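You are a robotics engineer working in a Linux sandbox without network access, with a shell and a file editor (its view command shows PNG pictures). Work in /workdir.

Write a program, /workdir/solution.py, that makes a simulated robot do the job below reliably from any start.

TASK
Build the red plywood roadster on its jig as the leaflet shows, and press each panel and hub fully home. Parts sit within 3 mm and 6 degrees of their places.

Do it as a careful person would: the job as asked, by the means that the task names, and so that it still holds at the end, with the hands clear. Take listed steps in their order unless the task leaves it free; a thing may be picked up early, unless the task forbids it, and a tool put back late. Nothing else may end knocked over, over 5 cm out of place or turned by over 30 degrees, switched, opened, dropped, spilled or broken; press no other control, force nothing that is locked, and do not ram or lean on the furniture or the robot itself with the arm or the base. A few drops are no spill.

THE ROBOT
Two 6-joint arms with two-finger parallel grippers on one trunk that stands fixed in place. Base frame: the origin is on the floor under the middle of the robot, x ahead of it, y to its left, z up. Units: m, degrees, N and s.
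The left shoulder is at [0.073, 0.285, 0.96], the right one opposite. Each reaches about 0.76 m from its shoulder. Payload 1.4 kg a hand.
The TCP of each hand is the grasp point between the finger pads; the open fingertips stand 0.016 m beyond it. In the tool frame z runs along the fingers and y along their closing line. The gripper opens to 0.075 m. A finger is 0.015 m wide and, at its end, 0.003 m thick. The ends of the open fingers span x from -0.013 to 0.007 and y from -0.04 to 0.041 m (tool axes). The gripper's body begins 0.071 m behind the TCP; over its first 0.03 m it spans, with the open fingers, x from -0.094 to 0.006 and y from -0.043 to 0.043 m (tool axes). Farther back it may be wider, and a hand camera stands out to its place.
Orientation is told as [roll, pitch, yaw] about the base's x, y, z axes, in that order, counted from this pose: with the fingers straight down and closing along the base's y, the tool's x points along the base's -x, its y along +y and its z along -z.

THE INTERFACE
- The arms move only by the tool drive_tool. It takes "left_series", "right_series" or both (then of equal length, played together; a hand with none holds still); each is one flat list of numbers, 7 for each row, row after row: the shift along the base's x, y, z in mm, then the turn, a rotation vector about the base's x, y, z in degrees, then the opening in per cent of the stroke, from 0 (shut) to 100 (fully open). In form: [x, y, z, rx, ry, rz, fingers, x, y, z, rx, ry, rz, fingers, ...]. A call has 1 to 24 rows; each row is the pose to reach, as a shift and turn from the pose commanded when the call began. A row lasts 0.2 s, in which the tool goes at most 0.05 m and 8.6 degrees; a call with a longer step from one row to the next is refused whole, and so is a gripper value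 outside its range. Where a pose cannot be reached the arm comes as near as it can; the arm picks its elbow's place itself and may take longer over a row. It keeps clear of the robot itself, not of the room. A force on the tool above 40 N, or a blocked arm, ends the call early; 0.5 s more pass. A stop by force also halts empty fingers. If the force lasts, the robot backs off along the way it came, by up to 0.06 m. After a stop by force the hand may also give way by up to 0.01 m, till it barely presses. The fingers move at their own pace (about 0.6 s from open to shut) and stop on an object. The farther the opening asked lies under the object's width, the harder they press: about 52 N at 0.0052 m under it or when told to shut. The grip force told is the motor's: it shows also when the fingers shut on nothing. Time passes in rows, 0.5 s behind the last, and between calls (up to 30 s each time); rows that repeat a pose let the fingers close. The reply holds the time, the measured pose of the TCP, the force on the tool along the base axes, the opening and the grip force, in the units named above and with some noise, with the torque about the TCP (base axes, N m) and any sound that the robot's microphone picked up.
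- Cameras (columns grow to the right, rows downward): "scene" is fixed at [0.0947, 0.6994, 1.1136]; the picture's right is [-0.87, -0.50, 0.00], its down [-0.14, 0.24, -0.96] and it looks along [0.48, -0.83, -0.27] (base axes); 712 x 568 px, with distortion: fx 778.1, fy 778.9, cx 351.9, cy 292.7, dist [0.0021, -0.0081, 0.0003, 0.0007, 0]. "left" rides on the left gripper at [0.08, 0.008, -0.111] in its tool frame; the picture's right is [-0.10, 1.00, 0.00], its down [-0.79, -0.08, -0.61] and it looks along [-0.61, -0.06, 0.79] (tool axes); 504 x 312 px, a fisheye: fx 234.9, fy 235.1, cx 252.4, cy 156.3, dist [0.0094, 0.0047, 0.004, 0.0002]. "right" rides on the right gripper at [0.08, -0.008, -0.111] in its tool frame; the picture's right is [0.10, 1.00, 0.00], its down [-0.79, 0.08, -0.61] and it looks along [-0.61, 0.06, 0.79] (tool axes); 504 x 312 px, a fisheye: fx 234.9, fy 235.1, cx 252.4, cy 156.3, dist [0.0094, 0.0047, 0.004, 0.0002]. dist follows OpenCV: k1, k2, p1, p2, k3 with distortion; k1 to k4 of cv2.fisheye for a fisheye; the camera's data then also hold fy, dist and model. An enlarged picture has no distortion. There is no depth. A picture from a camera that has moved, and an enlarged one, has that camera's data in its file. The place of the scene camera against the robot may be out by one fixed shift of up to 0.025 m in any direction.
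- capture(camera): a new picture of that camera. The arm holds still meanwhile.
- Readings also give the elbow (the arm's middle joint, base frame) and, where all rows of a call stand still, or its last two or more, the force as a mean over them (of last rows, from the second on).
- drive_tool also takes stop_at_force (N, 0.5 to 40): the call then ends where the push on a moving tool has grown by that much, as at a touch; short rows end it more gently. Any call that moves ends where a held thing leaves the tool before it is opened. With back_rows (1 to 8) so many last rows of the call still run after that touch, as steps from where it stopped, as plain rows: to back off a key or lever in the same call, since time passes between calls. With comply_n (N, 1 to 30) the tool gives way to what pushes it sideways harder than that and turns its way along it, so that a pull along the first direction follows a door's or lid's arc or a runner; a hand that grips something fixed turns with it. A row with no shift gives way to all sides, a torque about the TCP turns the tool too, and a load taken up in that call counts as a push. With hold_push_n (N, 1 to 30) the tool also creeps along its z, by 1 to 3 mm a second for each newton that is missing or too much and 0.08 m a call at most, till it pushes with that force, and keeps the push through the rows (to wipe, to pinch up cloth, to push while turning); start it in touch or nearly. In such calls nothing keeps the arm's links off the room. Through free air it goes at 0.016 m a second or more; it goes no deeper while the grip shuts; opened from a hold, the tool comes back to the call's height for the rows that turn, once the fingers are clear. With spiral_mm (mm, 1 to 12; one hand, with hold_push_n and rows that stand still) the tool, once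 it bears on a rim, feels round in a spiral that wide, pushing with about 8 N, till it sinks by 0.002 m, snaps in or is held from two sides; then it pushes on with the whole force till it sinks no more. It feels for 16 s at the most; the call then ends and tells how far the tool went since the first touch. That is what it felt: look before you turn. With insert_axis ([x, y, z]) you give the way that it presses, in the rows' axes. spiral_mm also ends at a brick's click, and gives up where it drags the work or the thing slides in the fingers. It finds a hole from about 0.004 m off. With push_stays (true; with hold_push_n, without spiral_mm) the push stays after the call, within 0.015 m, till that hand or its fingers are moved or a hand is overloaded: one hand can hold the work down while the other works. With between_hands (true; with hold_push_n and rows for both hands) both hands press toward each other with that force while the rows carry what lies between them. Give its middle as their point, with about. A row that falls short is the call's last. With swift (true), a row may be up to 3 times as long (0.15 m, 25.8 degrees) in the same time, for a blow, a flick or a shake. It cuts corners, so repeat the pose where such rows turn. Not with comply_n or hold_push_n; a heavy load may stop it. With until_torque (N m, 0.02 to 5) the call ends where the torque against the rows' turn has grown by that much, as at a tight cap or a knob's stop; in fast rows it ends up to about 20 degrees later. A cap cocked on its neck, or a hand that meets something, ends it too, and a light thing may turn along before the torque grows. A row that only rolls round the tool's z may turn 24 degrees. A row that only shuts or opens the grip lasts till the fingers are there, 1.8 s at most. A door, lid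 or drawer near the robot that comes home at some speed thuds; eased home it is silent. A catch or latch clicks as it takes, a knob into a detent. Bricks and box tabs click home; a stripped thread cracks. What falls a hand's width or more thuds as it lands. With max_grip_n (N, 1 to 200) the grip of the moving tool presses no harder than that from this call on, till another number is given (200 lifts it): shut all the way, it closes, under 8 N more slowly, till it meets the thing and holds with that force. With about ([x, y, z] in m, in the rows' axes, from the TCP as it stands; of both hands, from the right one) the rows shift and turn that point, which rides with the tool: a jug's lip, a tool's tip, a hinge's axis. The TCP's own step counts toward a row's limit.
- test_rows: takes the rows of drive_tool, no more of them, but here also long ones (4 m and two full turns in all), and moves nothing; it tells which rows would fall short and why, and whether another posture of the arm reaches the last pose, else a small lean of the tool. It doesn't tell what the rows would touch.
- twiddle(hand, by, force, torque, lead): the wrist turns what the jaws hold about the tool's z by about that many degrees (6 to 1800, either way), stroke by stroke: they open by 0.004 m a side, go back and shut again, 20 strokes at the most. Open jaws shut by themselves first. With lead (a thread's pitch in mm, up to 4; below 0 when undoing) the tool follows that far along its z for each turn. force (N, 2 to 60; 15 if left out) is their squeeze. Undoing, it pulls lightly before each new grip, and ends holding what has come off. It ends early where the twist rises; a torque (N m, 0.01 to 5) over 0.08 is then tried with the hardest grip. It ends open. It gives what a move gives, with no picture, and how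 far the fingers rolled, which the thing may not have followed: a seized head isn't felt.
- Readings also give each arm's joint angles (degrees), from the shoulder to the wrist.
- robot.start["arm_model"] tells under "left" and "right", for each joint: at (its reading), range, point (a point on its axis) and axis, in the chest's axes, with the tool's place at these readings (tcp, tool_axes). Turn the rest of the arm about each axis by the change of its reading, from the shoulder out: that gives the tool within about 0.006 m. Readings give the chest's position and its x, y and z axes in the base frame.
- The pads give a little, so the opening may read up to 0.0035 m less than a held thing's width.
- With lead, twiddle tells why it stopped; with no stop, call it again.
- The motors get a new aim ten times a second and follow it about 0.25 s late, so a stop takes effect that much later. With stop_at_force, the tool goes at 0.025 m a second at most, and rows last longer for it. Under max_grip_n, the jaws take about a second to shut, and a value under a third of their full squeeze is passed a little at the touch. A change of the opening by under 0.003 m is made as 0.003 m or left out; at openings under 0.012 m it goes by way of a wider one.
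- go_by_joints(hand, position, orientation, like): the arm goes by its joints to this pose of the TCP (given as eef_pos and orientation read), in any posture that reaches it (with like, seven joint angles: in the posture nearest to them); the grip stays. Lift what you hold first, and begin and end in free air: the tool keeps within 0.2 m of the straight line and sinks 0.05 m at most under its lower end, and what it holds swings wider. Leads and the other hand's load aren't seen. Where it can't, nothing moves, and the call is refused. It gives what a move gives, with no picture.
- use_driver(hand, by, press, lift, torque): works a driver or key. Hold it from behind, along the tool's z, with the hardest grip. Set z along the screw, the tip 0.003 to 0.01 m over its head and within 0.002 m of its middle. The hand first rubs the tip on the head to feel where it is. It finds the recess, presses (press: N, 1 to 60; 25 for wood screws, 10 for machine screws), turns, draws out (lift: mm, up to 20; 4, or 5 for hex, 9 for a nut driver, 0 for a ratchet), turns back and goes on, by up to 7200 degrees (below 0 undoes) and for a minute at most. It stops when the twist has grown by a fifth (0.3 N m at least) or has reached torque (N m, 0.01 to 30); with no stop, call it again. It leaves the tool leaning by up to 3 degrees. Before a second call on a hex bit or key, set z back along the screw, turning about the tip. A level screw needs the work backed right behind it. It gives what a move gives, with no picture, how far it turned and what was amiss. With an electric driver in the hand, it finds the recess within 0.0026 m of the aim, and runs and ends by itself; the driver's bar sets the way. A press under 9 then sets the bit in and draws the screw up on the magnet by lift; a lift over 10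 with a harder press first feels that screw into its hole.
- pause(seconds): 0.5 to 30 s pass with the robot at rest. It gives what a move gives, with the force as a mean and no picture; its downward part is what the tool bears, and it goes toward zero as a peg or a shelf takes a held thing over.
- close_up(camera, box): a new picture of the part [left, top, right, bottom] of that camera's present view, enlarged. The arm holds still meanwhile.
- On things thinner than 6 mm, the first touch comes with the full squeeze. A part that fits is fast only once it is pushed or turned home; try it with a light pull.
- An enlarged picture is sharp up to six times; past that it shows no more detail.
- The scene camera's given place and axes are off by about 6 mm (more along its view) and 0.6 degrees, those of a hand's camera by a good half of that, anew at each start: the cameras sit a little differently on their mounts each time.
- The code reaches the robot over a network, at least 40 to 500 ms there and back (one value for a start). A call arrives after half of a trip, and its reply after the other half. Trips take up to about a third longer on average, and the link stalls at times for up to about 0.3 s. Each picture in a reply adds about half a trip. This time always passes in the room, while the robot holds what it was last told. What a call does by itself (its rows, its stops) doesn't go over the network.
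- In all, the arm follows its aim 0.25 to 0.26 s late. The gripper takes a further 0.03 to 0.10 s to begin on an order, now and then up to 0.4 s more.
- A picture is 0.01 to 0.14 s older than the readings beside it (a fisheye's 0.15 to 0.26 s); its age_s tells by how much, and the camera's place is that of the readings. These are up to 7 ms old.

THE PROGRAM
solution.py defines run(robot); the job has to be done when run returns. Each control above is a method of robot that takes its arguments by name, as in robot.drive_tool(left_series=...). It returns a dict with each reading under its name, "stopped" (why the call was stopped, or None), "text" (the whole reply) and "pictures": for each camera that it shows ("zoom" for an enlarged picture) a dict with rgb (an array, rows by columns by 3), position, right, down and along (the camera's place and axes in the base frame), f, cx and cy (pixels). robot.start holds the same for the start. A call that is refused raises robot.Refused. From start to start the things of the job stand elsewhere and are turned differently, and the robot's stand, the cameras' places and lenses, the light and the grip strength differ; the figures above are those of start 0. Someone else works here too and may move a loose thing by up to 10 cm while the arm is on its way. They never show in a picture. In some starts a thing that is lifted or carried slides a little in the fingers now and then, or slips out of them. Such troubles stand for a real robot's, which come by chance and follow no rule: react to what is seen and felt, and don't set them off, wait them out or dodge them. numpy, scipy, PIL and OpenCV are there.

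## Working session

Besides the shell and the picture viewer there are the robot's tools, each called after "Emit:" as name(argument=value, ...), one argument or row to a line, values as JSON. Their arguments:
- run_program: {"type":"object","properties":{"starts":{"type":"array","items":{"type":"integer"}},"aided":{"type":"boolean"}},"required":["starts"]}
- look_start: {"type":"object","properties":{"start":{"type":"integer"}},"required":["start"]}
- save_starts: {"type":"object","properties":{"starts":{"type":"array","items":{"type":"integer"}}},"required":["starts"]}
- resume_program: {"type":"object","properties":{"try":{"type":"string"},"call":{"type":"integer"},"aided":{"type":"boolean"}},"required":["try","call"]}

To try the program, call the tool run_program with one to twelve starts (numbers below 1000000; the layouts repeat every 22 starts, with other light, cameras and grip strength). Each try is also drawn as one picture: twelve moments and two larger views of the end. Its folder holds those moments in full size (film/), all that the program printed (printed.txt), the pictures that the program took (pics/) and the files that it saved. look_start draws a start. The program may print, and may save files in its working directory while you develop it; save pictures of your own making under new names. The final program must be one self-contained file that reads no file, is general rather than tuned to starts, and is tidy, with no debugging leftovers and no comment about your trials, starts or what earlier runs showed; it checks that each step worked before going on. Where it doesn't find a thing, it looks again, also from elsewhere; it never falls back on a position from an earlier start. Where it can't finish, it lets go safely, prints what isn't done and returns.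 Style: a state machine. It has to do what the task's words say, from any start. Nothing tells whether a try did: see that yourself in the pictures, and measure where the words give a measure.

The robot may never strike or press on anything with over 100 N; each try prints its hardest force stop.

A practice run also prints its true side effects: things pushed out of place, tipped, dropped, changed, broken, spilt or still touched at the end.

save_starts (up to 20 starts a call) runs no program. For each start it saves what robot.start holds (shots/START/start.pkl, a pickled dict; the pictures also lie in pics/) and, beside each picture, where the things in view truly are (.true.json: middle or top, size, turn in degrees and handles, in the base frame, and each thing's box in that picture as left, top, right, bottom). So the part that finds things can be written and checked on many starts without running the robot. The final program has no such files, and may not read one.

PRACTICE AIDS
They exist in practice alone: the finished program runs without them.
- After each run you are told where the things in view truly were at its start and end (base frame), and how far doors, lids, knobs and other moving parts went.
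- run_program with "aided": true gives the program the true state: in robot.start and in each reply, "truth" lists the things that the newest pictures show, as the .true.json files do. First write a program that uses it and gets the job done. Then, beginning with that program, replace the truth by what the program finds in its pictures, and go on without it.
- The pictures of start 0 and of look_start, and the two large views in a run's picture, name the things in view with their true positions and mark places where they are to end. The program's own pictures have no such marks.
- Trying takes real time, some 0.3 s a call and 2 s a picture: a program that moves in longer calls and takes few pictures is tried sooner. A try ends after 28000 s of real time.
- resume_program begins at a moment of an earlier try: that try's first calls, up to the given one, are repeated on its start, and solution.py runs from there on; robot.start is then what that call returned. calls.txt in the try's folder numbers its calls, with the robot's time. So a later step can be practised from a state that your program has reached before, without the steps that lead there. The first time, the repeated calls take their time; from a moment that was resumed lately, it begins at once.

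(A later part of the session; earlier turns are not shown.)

```bash
cd /workdir; cat src/90_job*
```

```text
# --------------------------------------------------------------------------------------------------------------- job

HOVER, LIFT, SHOVE, PATIENCE = 4.0, 45.0, 18.0, 7
PUSHES = (14, 20, 26, 32, 39, 46)


class Job(Cell):
    """The state machine. Each state is a method that returns the name of the next one."""

    def __init__(self, robot):
        super().__init__(robot)
        self.state, self.places, self.built = "survey", leaflet(), {}
        self.car = self.stubs = self.place = self.part = self.route = self.home = self.stumble = None
        self.setbacks, self.shuffles, self.pressers, self.shoved, self.strays = 0, 0, [], [], []

    def run(self):
        while self.state:
            self.step()

    def step(self):
        try:
            self.state = getattr(self, self.state)()
        except (Trouble, ValueError, cv2.error) as trouble:
            print(f"Setback in {self.state}: {trouble}")
            self.setbacks += 1
            self.stumble = self.state
            if self.route:
                self.arm.handicap += 7 if self.arm.load and not self.arm.empty else 2
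            endings = {"give_up": "finish", "finish": "report"}
            self.state = endings.get(self.state, "recover" if self.setbacks <= PATIENCE else "give_up")

    # What is known of the part in hand

    @property
    def arm(self):
        return self.route[0].arm

    @property
    def way(self):
        return self.car.pose[:3, :3] @ self.place.way

    def seat(self, height):
        """The part's pose at a height before its home."""
        return self.car.pose @ shift(-self.place.way * height) @ self.home

    def misfit(self):
        """How the part lies against its home, in the car's axes."""
        return difference(inverse(self.car.pose) @ self.part.pose, self.home)

    def height(self):
        return -self.misfit()[:3] @ self.place.way

    def choose_home(self, pose):
        self.home = min(self.place.poses, key=lambda home: norm(difference(self.car.pose @ home, pose)))

    def engaged(self):
        """Whether the part has found its slots or its stub."""
        misfit = self.misfit()
        return (self.height() < self.place.entry - (3 if self.place.level else 1.5)
                and norm(square_to(self.place.way, misfit[:3])) < 4 and norm(misfit[3:]) < 20)

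    def in_the_way(self):
        """The rack or stand that leaves no room to bring a wheel to its stub, if it may be pushed any farther."""
        ghosts = [Body("ghost", SHAPES[self.place.kind], self.car.pose @ shift(offset) @ self.place.poses[0])
                  for offset in (0 * Z, -self.place.way * (self.place.entry + HOVER + 2))]
        return next((holder for holder in self.found.values() if self.place.kind == "wheel" and holder.name != "jig"
                     and self.shoved.count(holder) < 2 and clearance(ghosts, [holder]) < 5), None)

    def stages(self):
        """Offsets from home: where the part is let go, where it is lined up, and where it arrives over the car."""
        before = -self.way * (self.place.entry + HOVER)
        return [-self.way * self.place.loose, before, before + (60 * Z - 6 * self.way if self.place.level else 35 * Z)]

    def source(self, pose, way=-Z, push=None):
        return Site([pose], [0 * way, -20 * way, -LIFT * way], self.obstacles(self.part), push=push)

    def target(self, spare=0):
        """The part's place on the car, with so many mm of reach to spare."""
        stages = self.stages() + [self.stages()[-1] + spare * X] * (spare > 0)
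        return Site(self.car.pose @ np.array(self.place.poses), stages, self.obstacles(self.part), 3,
                    None if self.place.kind == "wheel" else self.way, self.place.level)

    # Looking

    def watch(self, arm, bodies, points, wide=False):
        """Looks at some bodies from a hand and from aside. Tells whether the last of them was seen."""
        views = [arm.view()] if wide else []
        views += [self.rig.overseer.view(points), arm.view(points)]
        return [self.follow(views, body) for body in bodies][-1]

    def unsettle(self, amount):
        """Allows for the part having slid in the fingers, by about so many mm."""
        self.world.shake(self.part, self.part.carrier.pose @ shift(PINCH), (amount, 0.1, amount),
                         amount * np.array([0.7, 2.3, 0.7]))

    def observe(self, wide=False):
        """Looks at the part and the car."""
        arm, part = self.arm, self.part
        self.world.blur(arm.play, 0.8, 0.3)
        self.world.blur(self.car, 0.1, (0.15, 0.15, 0.6 if self.place.level else 0.15))
        if part.carrier is arm.tool:
            self.unsettle(1 if wide else 0.3)
        points = np.vstack([part.probes, apply(self.seat(0), part.shape.probes)])
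        return self.watch(arm, [self.car, part], widened(points, max(26 - part.shape.radius, 0)), wide)

    def has_gone(self, wheel):
        """Whether the cameras show for sure that a wheel has left its stub."""
        self.world.blur(wheel, (0.5, 3, 0.5), (2, 12, 2))
        views = self.close_views(widened(wheel.probes, 8))
        fits = [self.recognise([view], wheel) for view in views]
        note("  wheel there", verdict(fits), sum(fit.support for fit in fits))
        return verdict(fits) < 0.25 and sum(fit.support for fit in fits) > 60 and not any(fit.good for fit in fits)

    # Handling

    def take(self, hold, way, landmarks, pose):
        """Brings the open fingers along a way to the part, whose pose a function tells, and shuts them on it."""
        part, arm, grasp = self.part, hold.arm, hold.grasp
        way = square_to((pose() @ grasp.approach)[:3, 1], way)

        def goal(back):
            return shift(-way * back) @ pose() @ grasp.approach

        arm.grip(grasp.opening)
        self.travel(arm, arm.joints_for(goal(LIFT)))
        if not self.watch(arm, [*landmarks, part], part.probes, True):
            raise Trouble(f"the {part.name} is not where it was")
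        arm.way_out = [-20 * way, (20 - LIFT) * way]
        arm.move(goal(20))
        arm.servo(goal(20), spread((4, max(grasp.opening - grasp.width, 6) / 4, 4), (2, 3, 2), arm.tool.pose))
        arm.move(goal(3), speed=30)
        self.watch(arm, [*landmarks, part], widened(apply(goal(0), [PINCH]), 32))
        arm.servo(goal(0), spread((1.3, 1.0, 1.1), (1.5, 2, 1.5), arm.tool.pose))
        arm.grip(0)
        note("== width", arm.width, grasp.width, difference(arm.tool.pose, goal(0)))
        if abs(arm.width + 0.8 - grasp.width) > 3:
            raise Trouble(f"the fingers missed the {part.name}")
        local = inverse(arm.tool.pose) @ part.pose @ grasp.approach @ inverse(grasp.pose)
        local = twist(np.r_[0, 0, 0, np.degrees(np.cross(local[:3, :3] @ grasp.pose[:3, 1], Y))], PINCH) @ local
        local = shift(0, -apply(local, grasp.pose[:3, 3])[1], 0) @ local
        self.world.put(part, arm.tool, arm.tool.pose @ local)
        self.unsettle(1)

    def release(self, arm):
        """Opens the fingers no wider than there is room for, and takes them away."""
        grasp = next((hold.grasp for hold in self.route or [] if hold.arm is arm), None)
        if grasp and arm.way_out:
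            arm.grip(max(arm.opening, min(grasp.width + 6, grasp.opening)))
        arm.leave()

    def line_up(self):
        """Brings the part just before its first gate."""
        place = self.place
        tolerance = spread((0.8, 1.2, 0.8) if place.level else (1, 1, 3), (1.2, 0.9, 0.7 + place.level))
        for _ in range(3):
            if not self.observe():
                raise Trouble(f"the {place.name} is out of sight")
            if self.arm.servo(self.seat(place.entry + HOVER - place.level), tolerance, self.part, 5) == 0:
                break

    def bear(self, poses, force):
        """Takes the part through some poses under a light push."""
        smooth = self.place.level and jerkiness(self.arm.linkage.effect(self.part.middle), self.way) < 0.3
        aims = self.arm.bearing(poses, force, self.part, smooth)
        self.arm.send(aims[1:] + aims[-1:] * 2)

    def advance(self, height, force):
        self.bear(line(self.part.pose, self.seat(height), 15), force * self.way)

    def sweep(self, reach, drag, force):
        """Slides the part over its seat and on by a reach, under a push and against a drag. Tells how short it fell."""
        reach, middle = self.car.pose[:3, :3] @ reach, self.seat(self.height())
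        end = shift(reach) @ middle
        poses = line(self.part.pose, middle, 8) if norm(difference(middle, self.part.pose)) > 1 else []
        self.bear([self.part.pose] + poses + line(middle, end, 5), force * self.way + drag * unit(reach))
        return (end - self.part.pose)[:3, 3] @ unit(reach)

    def pass_gate(self, gate, axis):
        level = self.place.level
        if self.height() > gate + 10:
            self.arm.move(self.seat(gate + 4), self.part, 30)
        self.advance(min(self.height(), gate) - 4, 0.01)
        drag = 0.5
        for attempt in range(9):
            if not self.observe() and level:
                raise Trouble(f"the {self.place.name} is out of sight")
            note("  gate", gate, self.misfit().round(1), self.arm.force)
            if self.height() < gate - 2:
                return
            if level and (abs(self.misfit()[2]) > 1.4 or attempt == 5):
                self.arm.move(self.seat(gate + HOVER - 1), self.part, 30)
                self.line_up()
                self.advance(gate - 4, 0.01)
                drag = 0.5
                continue
            if level and self.height() < gate - (0.6, 0, 2)[attempt % 3]:
                lift = -np.sign(self.misfit()[2]) * (-1) ** (attempt in (3, 7))
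                self.arm.send(self.arm.bearing([self.arm.tool.pose] * 4, 5 * self.way + (2 + attempt % 3) * lift * Z))
                self.arm.relax()
                note("  chamfer", lift, self.misfit().round(1), self.arm.force)
                continue
            astray = np.abs(self.misfit()[:2])
            if not level and astray.max() > 0.7:
                axis = (X, Y)[astray.argmax()]
            sense = -np.sign(self.misfit()[:3] @ axis)
            short = self.sweep(sense * (1.0 + 0.3 * attempt) * axis, drag, 2 - 0.5 * level)
            note("  swept", sense, drag, self.misfit().round(1), self.arm.force)
            self.advance(self.height() - 2, 2 if level else 2.5 + 0.5 * attempt * (astray.max() < 0.7))
            drag = np.clip(drag + 0.2 * short, 0, 3)
        raise Trouble(f"the {self.place.name} does not go in")

    def back_out(self):
        """Draws a wheel or a hub off its stub, and sees that it is off, lest the car be lifted with it."""
        for _ in range(3):
            if self.height() < self.place.entry + 2:
                self.arm.move(self.seat(self.place.entry + 2 * HOVER), self.part, 25)
                self.observe()
        self.arm.way_out = [LIFT * Z]

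    def put_down(self, arm):
        """Lays what an arm holds on a free spot of the table, as flat as the grasp allows."""
        part, obstacles = arm.load[0], self.obstacles()[1:]
        normal = (part.local @ part.shape.slabs[0].pose)[:3, 2]
        leans = [turn(angle * axis) @ DOWN for angle in (0, 25, -25, 45, -45) for axis in (X, Y)]
        leans.sort(key=lambda lean: -abs(lean[2, :3] @ normal))
        for lean, x, y in itertools.product(leans, (340, 400, 460, 520), (300, 400, 200, 480, 100)):
            tool = shift(x, y * arm.side, 0) @ turn(heading((x - SHOULDER[0], arm.side * (y - SHOULDER[1]))) * Z) @ lean
            bodies = arm.ghost.at(tool, arm.width + 8) + [Body(part.name, part.shape, part.local, arm.ghost.tool)]
            lowest = [body.probes[:, 2].min() for body in bodies]
            tool[2, 3] = TABLE_HEIGHT + 1.5 - min(lowest)
            arm.ghost.at(tool, arm.width)
            if (lowest[-1] < min(lowest) + 6 and clearance(bodies, obstacles, 25) >= 25
                    and slack(arm.joints_for(np.array([tool, shift(LIFT * Z) @ tool]))).min() > 5):
                self.travel(arm, arm.joints_for(shift(LIFT * Z) @ tool))
                arm.move(tool, speed=30)
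                self.world.put(part, self.world.table, part.pose, 5, 10)
                arm.grip(arm.width + 8)
                arm.withdraw(-LIFT * tool[:3, 2], 30)
                return
        raise Trouble(f"there is no room to put the {part.name} down")

    # The states

    def survey(self):
        self.look_round()
        if self.missing():
            raise Trouble("not found: " + ", ".join(self.missing()))
        if self.car is None:
            self.car, = self.world.carried(self.found["jig"])
            self.stubs = self.world.add(Body("stubs", None, carrier=self.car))
        return "choose"

    def choose(self):
        """Chooses the next place, the part for it and the way to bring it there. A stray part comes first."""
        place = next((place for place in self.places if place not in self.built), None)
        if place is None:
            return "finish"
        if place is not self.place:
            self.place, self.setbacks, self.shuffles = place, 0, 0
            for arm in self.rig.arms:
                arm.handicap = 0
        if self.in_the_way():
            return "make_room"
        loose, racked = ([part for holder in holders for part in self.world.carried(holder) if part.name == place.kind]
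                         for holders in ([self.world.table], self.found.values()))
        options, spare = [], (10 if self.shuffles else 25) * (place.kind == "hub")
        for self.part in loose or racked:
            route = best_route(self.rig, self.part, self.source(self.part.pose), self.target(spare))
            options.append((route_cost(route), self.part, route))
        cost, self.part, self.route = min(options, key=lambda option: option[0])
        if self.route is None:
            raise Trouble(f"the {place.name} is out of reach")
        note("==", place.name, round(cost, 1), [hold.arm.name for hold in self.route])
        self.rig.snapped, self.pressers, grasp = False, [], self.route[0].grasp
        return "spin" if place.kind == "hub" and grasp.approach is not grasp.pose else "pick"

    def make_room(self):
        """Pushes a rack or stand a little away from the car, with the shut fingers."""
        holder, self.part, self.route = self.in_the_way(), None, None
        self.shoved.append(holder)
        choices = list(shoves(holder, -self.way, apply(self.car.pose, self.place.poses[0][:3, 3])))
        site = Site([holder.pose], [0 * Z, 20 * Z, LIFT * Z], self.obstacles(), 0)
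        holds = [hold for arm in self.rig.arms for hold in site.holds(arm, choices, 1)]
        if not holds:
            raise Trouble(f"the {holder.name} is in the way and out of reach")
        hold = min(holds, key=lambda hold: hold.cost)
        arm, tool = hold.arm, hold.grasp.pose
        note("== shove", holder.name, arm.name, hold.cost)
        self.rest(self.rig.other(arm))
        arm.grip(0)
        self.travel(arm, arm.joints_for(shift(LIFT * Z) @ holder.pose @ tool))
        self.watch(arm, [self.car, holder], widened(apply(holder.pose @ tool, [PINCH]), 60), True)
        arm.way_out = [LIFT * Z]
        for height in (20, 0):
            goal = shift(height * Z) @ holder.pose @ tool
            arm.move(goal, speed=30)
            arm.servo(goal, spread(2.5, 4), tries=3)
        arm.move(shift(-(SHOVE + 7) * self.way) @ goal, speed=20)
        arm.withdraw(4 * self.way, 20)
        arm.leave()
        before = holder.pose
        holder.pose = shift(-SHOVE * self.way) @ holder.pose
        self.world.blur(holder, (6, 6, 0), (0, 0, 6))
        self.watch(arm, [self.car, holder], holder.probes, True)
        note("== shoved", difference(holder.pose, before))
        return "choose"

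    def shuffle(self):
        """Counts the moves that only serve to get another grasp, lest they go on for ever."""
        self.shuffles += 1
        if self.shuffles % 6 == 0:
            raise Trouble(f"no grasp on the {self.part.name} will do")

    def spin(self):
        """Turns a hub in its pocket, so that the arm will reach the car with a grasp across its level diameter."""
        self.shuffle()
        part, rack, grasp = self.part, self.part.carrier, self.route[0].grasp
        spun = part.local @ grasp.approach @ inverse(grasp.pose)
        start, end = self.source(part.pose), self.source(rack.pose @ spun)
        holds = [hold for arm in self.rig.arms for hold in end.holds(arm, PASSING["hub"], 1, start)]
        if not holds:
            raise Trouble("the hub is out of reach")
        self.route = [min(holds, key=lambda hold: hold.cost)]
        arm = self.arm
        self.rest(self.rig.other(arm))
        self.take(self.route[0], -Z, [rack], lambda: part.pose)
        arm.move(rack.pose @ spun, part, 45)
        self.world.put(part, rack, rack.pose @ spun, 0.7, (1, 5, 1))
        self.release(arm)
        self.watch(arm, [rack, part], part.probes)
        note("spun", difference(spun, part.usual), difference(part.local, spun))
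        part.usual = part.local
        return "choose"

    def pick(self):
        holder = self.part.carrier
        self.rest(self.rig.other(self.arm))
        self.arm.synchronise()
        self.take(self.route[0], -Z, [holder] if holder in self.found.values() else [], lambda: self.part.pose)
        if holder in self.found.values():
            self.world.blur(holder, (5, 5, 0), (0, 0, 2))
        if self.part.name == "hub":
            self.world.blur(self.part, 0.5, (1, 6, 1))
        self.arm.way_out = [20 * Z, (LIFT - 20) * Z]
        self.arm.leave()
        return "carry"

    def carry(self):
        """Sees how the part has come to lie in the fingers, and plans the rest of its way from that."""
        arm, part, planned = self.arm, self.part, self.route[0].grasp
        if part in self.strays and part.name == "hub":
            self.confirm(part, spins(part, [part.pose]), self.close_views(widened(part.probes, 8)))
        if not self.watch(arm, [part], part.probes):
            raise Trouble(f"the {part.name} is out of sight")
        grasp = Grasp(inverse(part.local), planned.width, (planned.opening - planned.width) / 2, 0, fit=planned.fit)
        note("held off plan by", difference(grasp.pose, planned.pose))
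        target = self.target()
        route = best_route(self.rig, part, None, target, Hold(arm, grasp, None, 0))
        slip = difference(grasp.pose @ shift(PINCH), planned.pose @ shift(PINCH))
        in_reach = len(self.route) > 2 or np.isfinite(target.costs(arm, [grasp]).min())
        if norm(slip[:3]) < 2.5 and norm(slip[3:]) < 8 and in_reach and len(self.route) > 1:
            route = min(route, self.route, key=lambda way: route_cost(way) + 2 * (way is self.route))
        if route is None:
            raise Trouble(f"the {part.name} cannot be brought to its place as it is held")
        note([hold.arm.name for hold in route], route_cost(route))
        self.route = route
        return "offer" if len(route) == 2 else "hand_over"

    def hand_over(self):
        self.shuffle()
        given, taken = self.route[:2]
        giver, part = given.arm, self.part
        self.rest(taken.arm)
        self.travel(giver, giver.joints_for(taken.pose, part))
        self.unsettle(1)
        self.watch(giver, [part], part.probes)
        self.take(taken, (part.pose @ taken.grasp.pose)[:3, 2], [], lambda: part.pose)
        self.route, taken.arm.way_out = self.route[1:], []
        giver.way_out = [-BACK_OFF * giver.tool.pose[:3, 2]]
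        giver.grip(given.grasp.opening)
        giver.leave()
        self.rest(giver)
        return "carry"

    def offer(self):
        arm, place, part = self.arm, self.place, self.part
        self.choose_home(self.route[-1].pose)
        self.rest(self.rig.other(arm))
        self.travel(arm, arm.joints_for(shift(self.stages()[-1]) @ self.seat(0), part))
        self.observe(True)
        if place.behind and self.has_gone(self.built[place.behind]):
            self.put_down(arm)
            self.place, self.part, self.route = place.behind, self.built.pop(place.behind), None
            return "search"
        arm.way_out = [LIFT * Z]
        arm.move(self.seat(place.entry + HOVER + 1), part)
        self.line_up()
        return "insert"

    def insert(self):
        arm, place = self.arm, self.place
        arm.way_out = [-self.way * (place.entry + HOVER), LIFT * Z]
        for gate, axis in place.gates:
            if self.height() > gate - 2:
                self.pass_gate(gate, axis)
        if place.level and self.height() > 2:
            arm.move(self.seat(2), self.part, 20)
        self.advance(self.height() - 3 if place.level else 0, 1.5 if place.kind == "wheel" else 2.5)
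        self.observe()
        note("  gate end", self.misfit().round(1), arm.force)
        central = abs(apply(self.route[0].grasp.pose, PINCH)[0]) < 45
        return "press" if central and place.kind != "wheel" else "let_go"

    def press(self):
        """Pushes harder and harder, till the part snaps home."""
        arm, push = self.arm, self.car.pose[:3, :3] @ self.place.push
        self.pressers.append(arm)
        for force in PUSHES[:len(self.pressers) + 3]:
            light, hard = (arm.bearing([arm.tool.pose], amount * push)[0] for amount in (2, force))
            if self.rig.snapped or not arm.can_aim([hard]):
                break
            try:
                arm.send([*np.linspace(light, hard, 4), hard, hard, hard, *np.linspace(hard, light, 4)[1:], light])
            except Trouble:
                if arm.empty:
                    break
            note("== push", force, self.rig.snapped, self.misfit().round(1), arm.width)
        self.world.loosen(self.car, *CAR_PLAY, 0.5)
        return "square_up" if self.rig.snapped and self.place is self.places[-1] else "let_go"

    def square_up(self):
        """Sets the car straight again in the play of its jig, by the last hub."""
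        car, part = self.car, self.part
        self.arm.relax()
        for _ in range(4):
            self.observe()
            askew = difference(car.usual, car.local)
            note("askew", askew)
            if abs(askew[5]) < 0.6:
                break
            middle = car.carrier.pose @ car.usual
            self.bear(line(part.pose, moved(part.pose, difference(middle @ self.home, self.seat(0))), 6),
                      0.7 * np.sign(askew[5]) * np.cross(Z, unit(self.home[:3, 3])))
            self.arm.relax()
            self.world.loosen(car, *CAR_PLAY, 0.5)
        return "let_go"

    def let_go(self):
        arm, part, place = self.arm, self.part, self.place
        if not arm.empty:
            arm.relax()
            if not (self.observe() and self.engaged() or self.rig.snapped):
                raise Trouble(f"the {place.name} is not in its place")
        if place.kind != "hub":
            arm.way_out = [LIFT * Z]
        self.world.put(part, self.stubs if place.level else self.car,
                       self.seat(0 if self.rig.snapped else max(self.height(), 1)), 0.1, 0.1)
        self.release(arm)
        return "check"

    def check(self):
        """Sees whether the part is home, has to be pressed again or has got lost."""
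        part, place = self.part, self.place
        self.world.loosen(self.car, *CAR_PLAY, 0.85)
        if not self.rig.snapped:
            self.world.blur(part, (1, 2, 1) if place.level else 1.5, 5 if place.level else 2)
        seen = self.observe(True)
        note("== final", place.name, seen, self.rig.snapped, self.misfit().round(1))
        if not self.rig.snapped and not (seen and self.engaged()):
            return "search"
        if self.rig.snapped or place.kind == "wheel" and self.height() < 3:
            self.built[place], part.pose = part, self.seat(0)
            return "choose"
        if len(self.pressers) > 4:
            print(f"The {place.name} does not snap home.")
            return "give_up"
        return "regrasp"

    def regrasp(self):
        """Takes a part that is in its place but not home anew, with a grasp that is chosen for pushing."""
        place, hub = self.place, self.place.kind == "hub"
        site = self.source(self.seat(self.height()), self.way if hub else -Z, None if place.kind == "wheel" else self.way)
        choices = GRASPS[place.kind] + PRESSING.get(place.kind, [])
        holds = [hold for arm in self.rig.arms for hold in site.holds(arm, choices, 1)]
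        if not holds:
            raise Trouble(f"the {place.name} is out of reach")
        self.route = [min(holds, key=lambda hold: hold.cost + 2 * self.pressers.count(hold.arm))]
        note("== again", self.arm.name, self.route[0].cost)
        self.rest(self.rig.other(self.arm))
        self.take(self.route[0], self.way if hub else -Z, [self.car], lambda: self.seat(self.height()))
        self.observe()
        return "insert"

    def recover(self):
        """Gets the hands clear after a setback, and goes on from where the part is now."""
        part, lost = self.part, False
        for arm in self.rig.arms:
            if arm.load and (arm.empty or self.rig.snapped):
                lost = not self.rig.snapped
                self.world.put(part, self.world.table if lost else self.stubs if self.place.level else self.car,
                               part.pose if lost else self.seat(0))
        if self.stumble in ("insert", "press", "let_go") and self.place.level and self.arm.load:
            self.back_out()
        for arm in sorted(self.rig.arms, key=lambda arm: len(arm.load)):
            arm.leave() if arm.load else self.release(arm)
        if self.car is None or part is None or self.missing():
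            return "survey"
        if part.carrier.name == "tool":
            if self.stumble == "carry":
                self.rest(self.arm)
            if self.stumble != "carry" or self.setbacks % 3:
                self.unsettle(2)
                self.route = self.route[:1]
                return "carry"
            self.put_down(self.arm)
        return "check" if part.carrier in (self.car, self.stubs) else "search"

    def search(self):
        """Finds a part that has slipped, fallen or been moved, alone or with its rack."""
        part, holder, last, near = self.part, self.part.carrier, self.part.pose, self.part.middle
        for arm in self.rig.arms:
            arm.grip(0)
            if not arm.empty and self.route and arm is self.arm:
                self.world.put(part, arm.tool, arm.tool.pose @ inverse(self.route[0].grasp.pose))
                self.unsettle(3)
                return "carry"
        views = [self.look_out(arm, OUTLOOKS[0]) for arm in self.rig.arms]
        if not self.confirm(part, [last], self.close_views(widened(part.probes, 15))):
            self.world.put(part, self.world.table, shift(0, 0, -1000))
            if "rack" in holder.name and not any(self.follow([view], holder) for view in views):
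                self.world.put(part, holder, last)
                self.mislay(holder)
                self.part = None
                return "survey"
            if not self.seek(part, near):
                part.pose, self.setbacks = last, self.setbacks + PATIENCE // 2
                raise Trouble(f"the {part.name} is nowhere to be seen")
            self.strays.append(part)
        self.choose_home(part.pose)
        if self.engaged():
            self.world.put(part, self.stubs if self.place.level else self.car, part.pose, 1, 2)
            return "regrasp"
        if part.carrier in (self.car, self.stubs):
            self.world.put(part, self.world.table, part.pose, 1, 2)
        return "choose"

    def give_up(self):
        for arm in self.rig.arms:
            arm.leave()
            if arm.load and not arm.empty:
                self.put_down(arm)
        return "finish"

    def finish(self):
        for arm in self.rig.arms:
            self.rest(arm)
        return "report"

    def report(self):
        undone = [place.name for place in self.places if place not in self.built]
        print("Not done: " + ", ".join(undone) if undone else "The roadster is built.")


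def run(robot):
    Job(robot).run()
```

```bash
cd /workdir; cat src/60_arm.py
```

```text
# --------------------------------------------------------------------------------------------------------------- arm

STROKE, ROW_SHIFT, ROW_TURN, ROWS = 75.0, 48.0, 8.3, 24
STIFFNESS = np.radians([80, 80, 80, 10, 10, 10]) * 1000
PULSE_GAIN = np.array([0.9, 1.0, 1.0, 0.7, 0.7, 0.7])
PULSE_NOISE = np.array([0.08, 0.14, 0.14, 0.11, 0.11, 0.11])
PLAY, PINCH = (1.2, 0.25), np.array([1.0, 0.0, 11.0])
SMOOTH = np.array([True, False, False, True, True, True])
LEVEL_SCALE = whitening(spread((0.5, 1.5, 0.7), (2.5, 1.0, 2.5)))


class Trouble(Exception):
    """A step did not work out."""


def burden(joints):
    """A factor on each joint's friction: the shoulder's grows as the arm leans out."""
    return 1 + np.eye(6)[1] * (0.63 * np.sin(np.radians(np.maximum(joints, -20))) - 0.45)


def jerkiness(rates, way):
    """The share of a level move that is left to the shoulder and the elbow, which move in jerks."""
    effects, move = LEVEL_SCALE @ rates[:, SMOOTH], unit(LEVEL_SCALE @ np.r_[way, 0, 0, 0])
    return 1 - move @ effects @ np.linalg.pinv(effects) @ move


def camera_pose(picture):
    down = unit(np.asarray(picture["down"], float))
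    return frame(unit(np.cross(down, picture["along"])), down, np.asarray(picture["position"]) * 1000)


class Eye:
    """A camera."""

    def __init__(self, rig, name, camera):
        self.rig, self.name, self.camera = rig, name, camera
        self.lens = View(rig.robot.start["pictures"][name], camera)

    def picture(self, points):
        """A new picture: the whole of it, or enlarged round some points."""
        if points is None:
            return self.rig.call("capture", camera=self.name)["pictures"][self.name]
        pixels, shape = np.clip(self.lens.project(points), 0, self.lens.size), np.array([1, 0.8 if self.name == "scene" else 1])
        half = shape * np.clip((np.ptp(pixels, axis=0) / shape).max() / 2 + 10, self.lens.size[0] / 12, self.lens.size[0] / 3.8)
        middle = np.clip((pixels.min(0) + pixels.max(0)) / 2, half, self.lens.size - half)
        box = np.round(np.r_[middle - half, middle + half]).astype(int).tolist()
        return self.rig.call("close_up", camera=self.name, box=box)["pictures"]["zoom"]

    def view(self, points=None):
        return View(self.picture(points), self.camera)


class Hand:
    """The solid parts of a gripper and its camera, riding on a frame."""

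    def __init__(self, tool, side):
        self.tool = tool
        self.fingers = [Body(name, SHAPES[name], carrier=tool) for name in ("finger", "thumb")]
        self.bodies = self.fingers + [Body("palm", SHAPES["palm"], carrier=tool),
                                      Body("mount", SHAPES["mount"], shift(0, 8 * side, 0), tool)]

    def spread(self, opening):
        for finger, sign in zip(self.fingers, (1, -1)):
            finger.local = shift(0, sign * opening / 2, 0)

    def at(self, pose, opening):
        self.tool.pose = pose
        self.spread(opening)
        return self.bodies


class Arm(Eye):
    """One arm, steered joint by joint. A joint stays behind its aim by a lag, and starts only beyond a threshold."""

    def __init__(self, rig, name):
        self.world, self.name, self.side, start = rig.world, name, SIDES[name], rig.robot.start
        self.joints = self.aim = np.delete(start[name + "_joint angles"], 2)
        self.stand = self.world.add(Body("stand", None))
        self.world.shake(self.stand, shift(SHOULDER * (1, self.side, 1)), (5, 3, 2), 0.5)
        self.linkage = self.world.add(Linkage(self.side, self.stand, self.joints, self.read_pose(start)),
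                                      (1.0, 1.0, 1.0), (1.6, 1.6, 1.6))
        self.play = self.world.add(Body("play", None, carrier=self.linkage), *PLAY)
        seat = shift(1, 0, -0.3) @ turn((0.35 * self.side, 0.78, 0))
        self.tool = self.world.add(Body("tool", None, seat, self.play), 0.6, 0.2)
        self.mount = inverse(self.linkage.reading) @ camera_pose(start["pictures"][name])
        super().__init__(rig, name, self.world.add(Body("camera", None, inverse(seat) @ self.mount, self.tool), 3, 0.4))
        self.jaws = self.world.add(Body("jaws", None, carrier=self.tool))
        self.hand, self.ghost = Hand(self.jaws, self.side), Hand(Body("ghost", None), self.side)
        self.limbs = [Body(name, SHAPES[name]) for name in ("upper arm", "forearm", "wrist")]
        for body in self.hand.bodies + self.limbs:
            self.world.add(body)
        self.lags = np.array([[0.4, 1.5, 0.8, 1.3, 1.0, 0.85], [0.4, 2.2, 1.25, 1.3, 1.0, 0.85]])
        self.thresholds = self.lags + 0.1
        self.opening, self.in_step, self.way_out, self.handicap = STROKE, False, [], 0
        self.read(start)

    def read_pose(self, reply):
        pose = shift(np.asarray(reply[self.name + "_eef_pos"]) * 1000)
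        pose[:3, :3] = Rotation.from_euler("xyz", reply[self.name + "_orientation"], degrees=True).as_matrix()
        return pose @ DOWN

    def read(self, reply):
        joints = np.delete(reply[self.name + "_joint angles"], 2)
        travel = norm(joints - self.joints)
        if travel > 0.15:
            self.world.loosen(self.play, *PLAY, 0.95 * np.exp(-travel / 30))
        self.joints = joints
        self.linkage.read(joints, self.read_pose(reply))
        self.force = np.asarray(reply.get(self.name + "_mean force", reply[self.name + "_force"]), float)
        self.width = reply[self.name + "_grip_width"] * 1000
        self.hand.spread(self.width)
        for limb, pose in zip(self.limbs, links(self.side, joints + self.linkage.offsets)[1:]):
            limb.local = pose

    @property
    def load(self):
        return [body for body in self.world.carried(self.tool) if body.shape is not None]

    @property
    def empty(self):
        return self.width < 2

    @property
    def solids(self):
        return self.hand.bodies + self.limbs + self.load

    def joints_for(self, pose, body=None):
        """The joints that bring the tool, or a body that it carries, to a pose."""
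        end = inverse(self.stand.pose) @ pose @ inverse((body or self.tool).pose) @ self.linkage.pose
        return backward(self.side, end) - self.linkage.offsets

    def tool_at(self, joints):
        return self.stand.pose @ self.linkage.at(joints) @ self.play.local @ self.tool.local

    def phantom(self, joints, opening, load):
        """The solid parts of the arm and a load, as they would be at some joints."""
        bones = links(self.side, joints + self.linkage.offsets)[1:]
        return (self.ghost.at(self.tool_at(joints), opening)
                + [Body(limb.name, limb.shape, pose) for limb, pose in zip(self.limbs, bones)]
                + [Body(body.name, body.shape, body.local, self.ghost.tool) for body in load])

    def leaning(self, joints, senses):
        """The aim that keeps joints moving each in its sense, or at rest where the sense is 0."""
        return joints + burden(joints) * (self.lags[0] * (senses + 1) + self.lags[1] * (senses - 1)) / 2

    def rows(self, aims):
        """The series for some aims, with turns that run on past half a circle."""
        origin, rows = forward(self.side, self.aim), [np.zeros(7)]
        for aim in aims:
            step = difference(forward(self.side, aim), origin)
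            step[3:] = min(step[3:], step[3:] - 360 * unit(step[3:]), key=lambda way: norm(way - rows[-1][3:6]))
            rows.append(np.r_[step, 100 * self.opening / STROKE])
        return {self.name + "_series": np.ravel(rows[1:]).tolist()}

    def send(self, aims):
        """Plays aims, one a row, with more rows between those that lie far apart."""
        if not self.in_step:
            self.synchronise()
        dense = []
        for start, end in zip([self.aim] + list(aims), aims):
            step = difference(forward(self.side, end), forward(self.side, start))
            count = int(1.1 * max(norm(step[:3]) / ROW_SHIFT, norm(step[3:]) / ROW_TURN)) + 1
            dense += list(np.linspace(start, end, count + 1)[1:])
        for first in range(0, len(dense), ROWS):
            batch = dense[first:first + ROWS]
            reply = self.rig.call("drive_tool", **self.rows(batch))
            self.aim = batch[-1]
            if reply["stopped"] or "out of reach" in reply["text"]:
                for arm in self.rig.arms:
                    arm.aim, arm.in_step = arm.joints, False
                raise Trouble(f"the {self.name} arm stopped: {reply['stopped'] or reply['text'].splitlines()[0]}")
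        for arm in self.rig.arms:
            if arm.load and arm.empty:
                raise Trouble(f"the {arm.load[0].name} has slipped out of the fingers")

    def can_aim(self, aims):
        """Whether the robot would accept some aims, which it does not where they lie in its own body."""
        if not self.in_step:
            self.synchronise()
        rows = self.rows(aims[::-1 - len(aims) // ROWS][::-1])
        return "every row is in reach" in self.rig.call("test_rows", **rows)["text"]

    def synchronise(self):
        """Makes the aim known again, at the start and after a call that was cut short."""
        pose = forward(self.side, self.joints)
        angles = Rotation.from_matrix((pose @ DOWN)[:3, :3]).as_euler("xyz", degrees=True)
        self.aim = self.joints
        self.rig.call("go_by_joints", hand=self.name, position=(pose[:3, 3] / 1000).tolist(),
                      orientation=angles.tolist(), like=np.insert(self.joints, 2, 0).tolist())
        self.in_step = True

    def grip(self, opening):
        self.opening = float(np.clip(opening, 0, STROKE))
        self.send([self.aim] * 4)

    def glide(self, path):
        """Follows a path of joints, one a row, leading each joint by its lag."""
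        path = np.vstack([self.joints, path])
        moving = np.ptp(path, axis=0) > 0.25
        path = np.where(moving, path, self.joints)
        senses = np.clip(np.diff(path, axis=0) / 0.02, -1, 1)
        aims = [self.leaning(path[0], 0.8 * senses[0])] + list(self.leaning(path[1:], senses))
        self.send(aims + [aims[-1]] * 3 + [self.leaning(path[-1], 0)] * 2)
        learnt = np.flatnonzero((np.abs(senses[-1]) == 1) & (np.ptp(path, axis=0) > 1))
        rows = (senses[-1, learnt] < 0).astype(int)
        missing = ((path[-1] - self.joints) * senses[-1])[learnt]
        self.lags[rows, learnt] = np.clip(self.lags[rows, learnt] + 0.3 * np.clip(missing, -0.6, 0.6), 0, 3.2)

    def path(self, poses, body):
        """The joints that take the tool, or a body that it carries, through some poses."""
        path = self.joints_for(np.array([(body or self.tool).pose, *poses]), body)
        if slack(path[1:]).min() < -3:
            raise Trouble(f"the {self.name} arm cannot reach that far")
        return path[1:] - path[0] + self.joints

    def move(self, goal, body=None, speed=60):
        """Takes the tool, or a body that it carries, along a straight line to a pose."""
        self.glide(self.path(line((body or self.tool).pose, goal, speed), body))

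    def withdraw(self, offset, speed=60):
        """Shifts the tool by an offset, or by as much of it as is within reach."""
        poses = line(self.tool.pose, shift(offset) @ self.tool.pose, speed)
        poses = list(itertools.takewhile(lambda pose: slack(self.joints_for(pose)) > -2, poses))
        if poses:
            self.glide(self.path(poses, None))

    def leave(self):
        """Goes back into free air by the way that was noted on coming."""
        while self.way_out:
            offset = self.way_out.pop(0)
            self.withdraw(offset, 25 + norm(offset))

    def bearing(self, poses, force, body=None, smooth=False):
        """The aims that follow poses while the fingertips push with a force. To be smooth, the shoulder and the elbow
        stay at rest, and the other joints keep to the poses as well as they can."""
        steps, rates = self.path(poses, body) - self.joints, self.linkage.effect(apply(self.tool.pose, PINCH))
        onward = np.linalg.solve(rates, np.r_[unit(force), 0, 0, 0])
        if smooth:
            effects = LEVEL_SCALE @ self.linkage.effect((body or self.tool).pose[:3, 3])
            instead = np.linalg.pinv(effects * SMOOTH) @ effects
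            steps, onward = steps @ instead.T, instead @ onward
        senses = np.clip((np.diff(np.vstack([steps[:1], steps]), axis=0) + 0.2 * onward) / 0.01, -1, 1)
        return list(self.leaning(self.joints + steps, senses) + np.degrees(force @ rates[:3]) / STIFFNESS)

    def relax(self):
        """Takes the load off the joints where they stand."""
        for _ in range(2):
            self.send(np.linspace(self.aim, self.leaning(self.joints, 0), 3)[[1, 2, 2]])

    def nudge(self, steps):
        """Moves some joints a little, by a short pulse beyond their thresholds."""
        start, senses, columns = self.joints, np.sign(steps), np.arange(6)
        rows, rest = (senses < 0).astype(int), self.leaning(start + steps, 0)
        thresholds = self.thresholds[rows, columns]
        pulse = np.where(senses, start + senses * burden(start) * thresholds + steps / PULSE_GAIN, rest)
        self.send([pulse, pulse, rest, rest])
        missing = (start + steps - self.joints) * senses
        missing += 0.08 * (np.abs(self.joints - start) < 0.05) * np.abs(senses)
        self.thresholds[rows, columns] = np.clip(thresholds + 0.5 * missing, 0, self.lags.max(0) + 1)

    def servo(self, goal, tolerance, body=None, tries=8):
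        """Nudges as few joints as will do till a pose is met within a tolerance, which is given as a covariance.
        Tells how many nudges it made."""
        body, scale = body or self.tool, whitening(tolerance)
        for attempt in range(tries + 1):
            error = scale @ difference(goal, body.pose)
            if norm(error) < 1 or attempt == tries:
                return attempt
            effects, options = scale @ self.linkage.effect(body.pose[:3, 3]), []
            for chosen in map(np.array, itertools.product((False, True), repeat=6)):
                if chosen.any():
                    matrix, steps = effects[:, chosen], np.zeros(6)
                    steps[chosen] = np.linalg.solve(matrix.T @ matrix + 0.02 * np.eye(chosen.sum()), matrix.T @ error)
                    noise = np.sum((matrix * (PULSE_NOISE + 0.1 * np.abs(steps))[chosen]) ** 2)
                    options.append((norm(error - effects @ steps) ** 2 + 0.25 * np.log1p(2 * noise), steps))
            steps = min(options, key=lambda option: option[0])[1]
            if np.abs(steps).max() > 1.5:
                self.glide(np.linspace(self.joints, self.joints + steps, 2 + int(np.abs(steps).max() / 2))[1:])
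            else:
                self.nudge(steps)

    def view(self, points=None):
        picture = self.picture(points)
        self.world.loosen(self.play, *PLAY, 0.99)
        self.linkage.read(self.joints, camera_pose(picture) @ inverse(self.mount))
        return View(picture, self.camera)


class Rig:
    """The robot with its two arms."""

    def __init__(self, robot, world):
        self.robot, self.world, self.snapped = robot, world, False
        self.arms = [Arm(self, name) for name in SIDES]
        camera = Body("camera", None, camera_pose(robot.start["pictures"]["scene"]))
        self.overseer = Eye(self, "scene", world.add(camera, 14, 0.6))

    def other(self, arm):
        return self.arms[arm is self.arms[0]]

    def call(self, control, **arguments):
        try:
            reply = getattr(self.robot, control)(**arguments)
        except self.robot.Refused as refusal:
            raise Trouble(f"{control} was refused: {refusal}") from None
        self.snapped |= "snap" in reply["text"]
        if "time" in reply:
            for arm in self.arms:
                arm.read(reply)
        return reply
```

```bash
cd /workdir; cat dev/lg.sh; W=170 dev/lg.sh 042_start101 1093 1215 2>&1 | head -150
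```

```text
#!/bin/bash
# lg.sh run from to [extra grep -v pattern]
awk -F'[][ ]' -v a=$2 -v b=$3 '$2>=a && $2<=b' /workdir/runs/$1/log.txt | grep -v "s0 m0\|test_rows\|travel [a-z]* 0.00${4:+\|$4}" | sed 's/^\[\([0-9]*\) [0-9]*s\] */\1 /; s/  */ /g; s/\[ /[/g' | cut -c1-${W:-130}
1093 see chassis F q0.62 s613 m2 [0. 1.1 0.1 -0.4 -0.2 -0.3]
1093 see chassis S q0.76 s610 m16 [-0.1 0.9 -0.1 -0.5 0.1 -0.2]
1093 see chassis Z q0.51 s311 m1 [0. -0.1 0.1 -0.1 0.1 0.1]
1093 see hub F q0.98 s10 m0 BAD [0. -0. -0. -0. -0. -0.]
1093 see hub S q0.95 s86 m4 [-0.1 0.6 0.1 0.1 -0. 0.1]
1093 see hub Z q1.00 s23 m0 [0. -0.1 -0. -0. 0. -0. ]
1093 == final rear left hub True True [0. 0. -0.1 0.1 -0. 0. ]
1093 STATE choose rear left hub t=1762
1093 == rear right hub 21.00 ['left', 'left']
1093 STATE spin rear right hub t=1762
1102 see wheel rack F q0.90 s92 m1 [0.9 -0.8 -0.6 0.1 -0.1 0. ]
1102 see wheel rack S q0.81 s71 m0 [-0.5 -0.1 0. -0. -0. 0.1]
1102 see wheel rack Z q0.74 s41 m4 [-0. -0.6 -0. 0.2 0.1 0. ]
1102 see hub F q0.88 s19 m1 [0.3 -0.1 -0.2 -0. 0.1 0.2]
1102 see hub S q0.76 s35 m2 [-0.2 -0. 0.1 0. -0.2 0.1]
1102 see hub Z q0.80 s37 m4 [-0.1 -0. 0.2 -0. 0.3 -0.4]
1103 servo r [-0.8 -0.2 -0.9 -0. 0.1 0.1] -> [-0.8 -0.2 -0.9 -0. 0.1 0.1] n 0
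1106 see wheel rack S q0.80 s82 m0 [0. 0.1 -0. 0. 0. 0. ]
1106 see wheel rack Z q0.77 s60 m1 [-0.2 -0.6 -0.2 0.1 0. -0. ]
1106 see hub S q0.61 s34 m0 [0. 0. -0. -0. 0. 0.]
1106 see hub Z q0.73 s36 m0 [-0. 0. 0. -0. 0.1 0. ]
1110 servo r [-0.4 -0. -3.8 -0.2 0.2 0.2] -> [-0.3 -0.2 -0.9 -0.2 0. 0.3] n 4
1111 == width 4.90 6 [0.64 -0.1 0.88 0.23 -0.03 -0.31]
1117 see wheel rack S q0.19 s99 m1 BAD [0. 0.2 -0. 0. 0. 0. ]
1117 see wheel rack Z q0.66 s38 m5 [0.9 -1. 0.1 -0.1 0.3 -0.3]
1117 see wheel rack S q0.77 s84 m0 [0.9 1. -0. 0. 0. -0.5]
1117 see wheel rack Z q0.67 s40 m4 [-0.3 -1.9 0.8 -0.1 0.4 -0.1]
1117 see hub S q0.83 s30 m0 [0. 0.1 -0.2 -0.8 0.1 0.1]
1117 see hub Z q0.68 s34 m7 [-0.1 -1.1 -0.1 1.9 1.1 0. ]
1117 spun [0. 0. 0. -40. 0. -0.] [-0.14 -0.98 -0.21 1.18 0.86 0. ]
1117 STATE choose rear right hub t=1820
1117 == rear right hub 19.80 ['left', 'left']
1117 STATE pick rear right hub t=1820
1127 see wheel rack F q0.94 s156 m5 [-1.4 2.3 -1. 0.1 0.2 0.2]
1127 see wheel rack S q0.82 s52 m1 [-0.1 -0.2 0. 0. -0. -0. ]
1127 see wheel rack Z q0.24 s62 m20 BAD [-0.2 0.7 -0.2 -0.3 -0.1 -0.2]
1127 see hub F q0.88 s20 m3 [-0. 0.7 -0.1 -0.9 -0.1 -0.1]
1127 see hub S q0.74 s31 m0 [0. -0. -0. 0.1 -0.1 -0. ]
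1127 see hub Z q0.69 s63 m10 [-0.3 0.6 0.6 -1.3 -0.4 0. ]
1128 servo l [2. -1.1 2. -0.5 -0.2 0.2] -> [2. -1.1 2. -0.5 -0.2 0.2] n 0
1131 see wheel rack Z q0.67 s62 m1 [-0.5 0.3 0.4 0. -0.2 0.1]
1131 see hub S q0.97 s14 m0 [-0. 0. -0. -0. 0. 0.]
1131 see hub Z q0.67 s62 m0 [0. 0. 0. -0. -0.1 0.1]
1132 servo l [0.6 -0.6 -1.6 -0.3 -0.3 0.2] -> [-0.7 0.2 -0.4 -0.2 0. -0.2] n 1
1133 == width 24.10 26 [0.95 -0.3 0.51 0.11 -0.01 0.19]
1135 STATE carry rear right hub t=1866
1137 see hub S q0.95 s34 m0 [0.4 0. -0.2 1.4 -0.5 0.2]
1137 see hub Z q0.67 s73 m1 [-0. 0. 0. 2.6 0.6 -0.2]
1137 held off plan by [0.38 -0.76 1. 0.26 3.98 0.25]
1137 ['left', 'left'] 14.14
1137 STATE offer rear right hub t=1866
1144 see chassis F q0.71 s571 m1 [-0. 0.3 0.9 0.1 -0.2 0.2]
1144 see chassis S q0.84 s1494 m2 [-0.1 0.2 0.1 -0.2 -0. -0.2]
1144 see chassis Z q0.80 s298 m0 [-0. -0. 0.1 0.1 0. 0. ]
1144 see hub F q0.86 s46 m0 [0. 0.1 -0.1 0.5 0.1 0.6]
1144 see hub S q0.67 s115 m0 [0.1 -0.1 -0.2 0.2 0. 0. ]
1144 see hub Z q0.75 s94 m5 [0. -0.2 0.1 -0.3 -0.4 -0.4]
1146 see wheel Z q0.94 s132 m3 [-0.4 0. -0.8 0.4 0.2 -0. ]
1146 wheel there 0.93 131.90
1149 see chassis S q0.83 s1613 m0 [-0. 0.1 0.1 -0. 0. -0. ]
1149 see chassis Z q0.73 s157 m1 [-0.2 0.1 -0.2 0.3 -0. 0. ]
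1149 see hub Z q0.71 s81 m2 [-0.2 0.2 0.3 -0.3 0. -0.2]
1150 servo l [-0.2 2.3 -1.4 0.9 -0. -0. ] -> [-0.1 0. 0.1 0.1 0.2 0.2] n 1
1152 see chassis S q0.83 s1599 m0 [-0. 0.1 0. -0. 0. -0. ]
1152 see chassis Z q0.75 s143 m0 [-0. -0.1 0.2 0. -0. 0. ]
1152 see hub Z q0.81 s56 m1 [-0.1 0.2 0.2 0.1 0.1 0.1]
1152 servo l [0.4 -0.2 0.2 0.1 -0.1 0.2] -> [0.4 -0.2 0.2 0.1 -0.1 0.2] n 0
1152 STATE insert rear right hub t=1888
1155 see chassis S q0.83 s1607 m1 [0. 0.1 -0. -0. 0. 0.3]
1155 see chassis Z q0.77 s144 m5 [0.5 1.4 0.6 0.1 -0. 0.3]
1155 see hub Z q0.92 s32 m1 [-0. -0.1 0.1 -0.3 -0. -0.3]
1155 gate 8.50 [-0.4 -8.3 -0.4 -0.2 0.2 -0.2] [1.25 -1.96 -0.88]
1156 swept 1.00 0.50 [2.3 -5.4 -0.1 -0.2 -0. -0. ] [0.91 -2.73 -0.45]
1159 see chassis S q0.60 s1608 m29 [0.5 0.4 -0.1 -0.1 0. 1.6]
1159 see chassis Z q0.77 s150 m2 [-0.3 0.7 0. 0.2 -0.1 0.2]
1159 see hub Z q0.92 s32 m0 [-0. 0.1 0. -0. 0. 0.1]
1159 gate 8.50 [-0.9 -8.2 0.4 -0.3 -0.1 -1.2] [0.5 -1.4 -0.77]
1162 chamfer -1.00 [-0.3 -8.8 -0.1 -0.5 -0.4 -1.5] [0.5 -0.1 -0.7]
1164 see chassis S q0.82 s1553 m1 [-0. -0. 0. 0.1 -0. 0.3]
1164 see chassis Z q0.74 s152 m1 [0.1 -0.8 -0. -0. 0. -0.1]
1164 see hub Z q0.93 s30 m0 [-0. -0. 0.1 -0. -0. 0. ]
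1164 gate 8.50 [-1. -8.3 -0.1 -0.6 -0.3 -1.5] [0.5 -0.1 -0.7]
1165 swept 1.00 0.24 [1.7 -7. -0.3 -1.2 -0.4 -1.5] [-1.39 -2.11 0.27]
1168 see chassis S q0.83 s1514 m0 [-0. 0.1 -0. -0. -0. 0.1]
1168 see chassis Z q0.75 s153 m2 [-0.3 1. 0.2 0.2 0. 0.2]
1168 see hub Z q0.99 s20 m0 [-0. 0.1 -0. 0.2 0. 0.1]
1168 gate 8.50 [0.7 -8.3 -0.2 -1.1 -0.4 -1.2] [1.01 -1.9 -0.44]
1169 swept -1.00 0.21 [-0.1 -8.5 0.6 -0.8 -0.8 -1.1] [1.19 -1.14 -0.75]
1172 see chassis S q0.82 s1507 m0 [-0.1 0. 0. 0. -0. 0.1]
1172 see chassis Z q0.75 s152 m1 [0.6 0.8 0.1 0.1 0.1 -0. ]
1172 see hub Z q0.91 s29 m0 [0. -0. 0. -0. -0. 0.1]
1172 gate 8.50 [-0. -8.2 0.4 -0.9 -0.3 -1.3] [-0.56 -2.74 0.07]
1175 chamfer -1.00 [-0.1 -9.3 -0.2 -0.9 -0.3 -1.8] [-0.2 0.1 -0.3]
1177 see chassis S q0.83 s1569 m0 [-0.1 0. 0. -0. 0. 0.2]
1177 see chassis Z q0.74 s160 m4 [-0.5 -1.8 0.4 -0. -0.1 -0. ]
1177 see hub Z q0.99 s20 m0 [0. -0. 0. 0.2 -0. 0.1]
1177 gate 8.50 [-0.1 -8.3 -0.5 -0.7 -0.1 -1.9] [-0.2 0.1 -0.3]
1180 see chassis S q0.82 s1536 m0 [-0. 0. 0. 0. -0. 0.]
1180 see chassis Z q0.75 s166 m3 [-0.4 -1.5 -0. 0.1 -0. -0.2]
1180 see hub Z q0.91 s37 m0 [-0.1 0.1 0.1 -0. 0. -0.1]
1183 servo l [-1.7 -3.2 -2.4 -0. 0.2 -0.3] -> [-0.5 -0.1 -0.2 0.3 -0. 0.4] n 3
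1185 see chassis S q0.82 s1562 m0 [-0. 0. 0. 0. 0. 0.]
1185 see chassis Z q0.74 s145 m2 [0.5 1.2 0.1 0. -0. 0.2]
1185 see hub Z q0.73 s69 m0 [0.1 -0.2 -0.2 -0.1 -0.4 -0.1]
1186 servo l [0.4 1.6 0. 0.5 0.2 0.6] -> [0.3 -0.7 0.4 -0. -0. 0.7] n 1
1188 see chassis S q0.82 s1574 m0 [-0. 0. 0. -0. 0. -0.]
1188 see chassis Z q0.75 s146 m1 [-0.4 -0.4 -0.2 0.1 0. 0. ]
1188 see hub Z q0.87 s49 m0 [-0.1 0.2 0.1 0.2 -0.1 0.1]
1188 servo l [0.3 -0.8 -0. -0. 0. 0.6] -> [0.3 -0.8 -0. -0. 0. 0.6] n 0
1191 see chassis S q0.83 s1530 m0 [-0. 0. -0. -0. -0. 0.]
1191 see chassis Z q0.77 s150 m5 [0.4 1.4 0.3 0.1 -0. 0.3]
1191 see hub Z q0.94 s31 m0 [-0. -0. 0.1 -0.2 -0. -0.2]
1191 gate 8.50 [-0. -8.1 0.1 -0.3 -0. -0. ] [1.15 -2.24 -0.23]
1192 swept 1.00 0.50 [3.8 -7.5 -0.2 -0.8 -0.2 -0.5] [-1.84 -1.59 -0.34]
1195 see chassis S q0.82 s1523 m0 [-0.1 0. 0. -0. 0. 0.1]
1195 see chassis Z q0.76 s158 m1 [-0.4 0.5 0.2 0.2 0. 0.1]
1195 see hub Z q0.91 s28 m0 [-0. 0. 0. 0. -0. 0.]
1195 gate 8.50 [2.4 -8.1 0.6 -0.7 -0.4 0.1] [1.06 -1.66 -1.01]
1198 chamfer 1.00 [4.3 -8. 5.9 -1.1 -1. 0.1] [1.9 -1.8 -0.3]
1200 see chassis S q0.82 s1514 m7 [-0.2 -0.2 0.1 0.1 0. 0.9]
1200 see chassis Z q0.76 s190 m2 [0.1 -1.2 -0. -0.1 -0.1 -0.1]
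1200 see hub Z q0.89 s39 m0 [-0. 0. 0. 0. 0. -0.1]
1200 gate 8.50 [2.9 -8.1 5.8 -1. -0.8 -0.8] [1.9 -1.8 -0.3]
1203 see chassis S q0.83 s1518 m0 [-0.1 -0. -0. -0. -0. 0. ]
1203 see chassis Z q0.76 s154 m4 [-0.8 -1.8 -0. 0.1 0. -0.2]
1203 see hub Z q0.95 s32 m0 [-0. 0.1 0. 0.1 0. 0. ]
1205 servo l [-1.1 -3.4 -0.5 -0.1 0.2 -0.2] -> [-0.3 0.5 -0.2 0.2 0.1 0.2] n 2
1207 see chassis S q0.82 s1516 m0 [-0. -0. -0. -0. 0. 0.]
1207 see chassis Z q0.71 s150 m3 [0.7 1.2 0.3 -0. -0. 0.1]
1207 see hub Z q0.71 s79 m0 [0.2 -0.3 -0.3 -0.1 -0.1 0. ]
1208 servo l [0.7 2.4 0.3 0.3 0.1 0.4] -> [-0.2 -0.8 -0.1 -0.2 0.4 0.1] n 1
1210 see chassis S q0.83 s1517 m0 [-0. -0. 0. -0. -0. -0.]
1210 see chassis Z q0.73 s149 m0 [0.1 0.2 -0.2 0.1 0. 0.1]
1210 see hub Z q0.79 s61 m0 [0. 0.1 -0.1 0.2 0.1 0.2]
1210 servo l [0.1 -0.2 -0.5 -0.3 0.2 -0.1] -> [0.1 -0.2 -0.5 -0.3 0.2 -0.1] n 0
1211 TROUBLE Setback in insert: the rear right hub does not go in
1211 STATE recover rear right hub t=1966
1214 see chassis S q0.82 s1511 m0 [0. -0. -0. -0. 0. 0.]
1214 see chassis Z q0.74 s164 m2 [-0.4 -1.3 -0. 0.1 -0.1 -0.1]
1214 see hub Z q0.70 s83 m0 [0.1 -0.2 -0.1 -0.1 0.1 -0.1]
1215 STATE carry rear right hub t=1973
```

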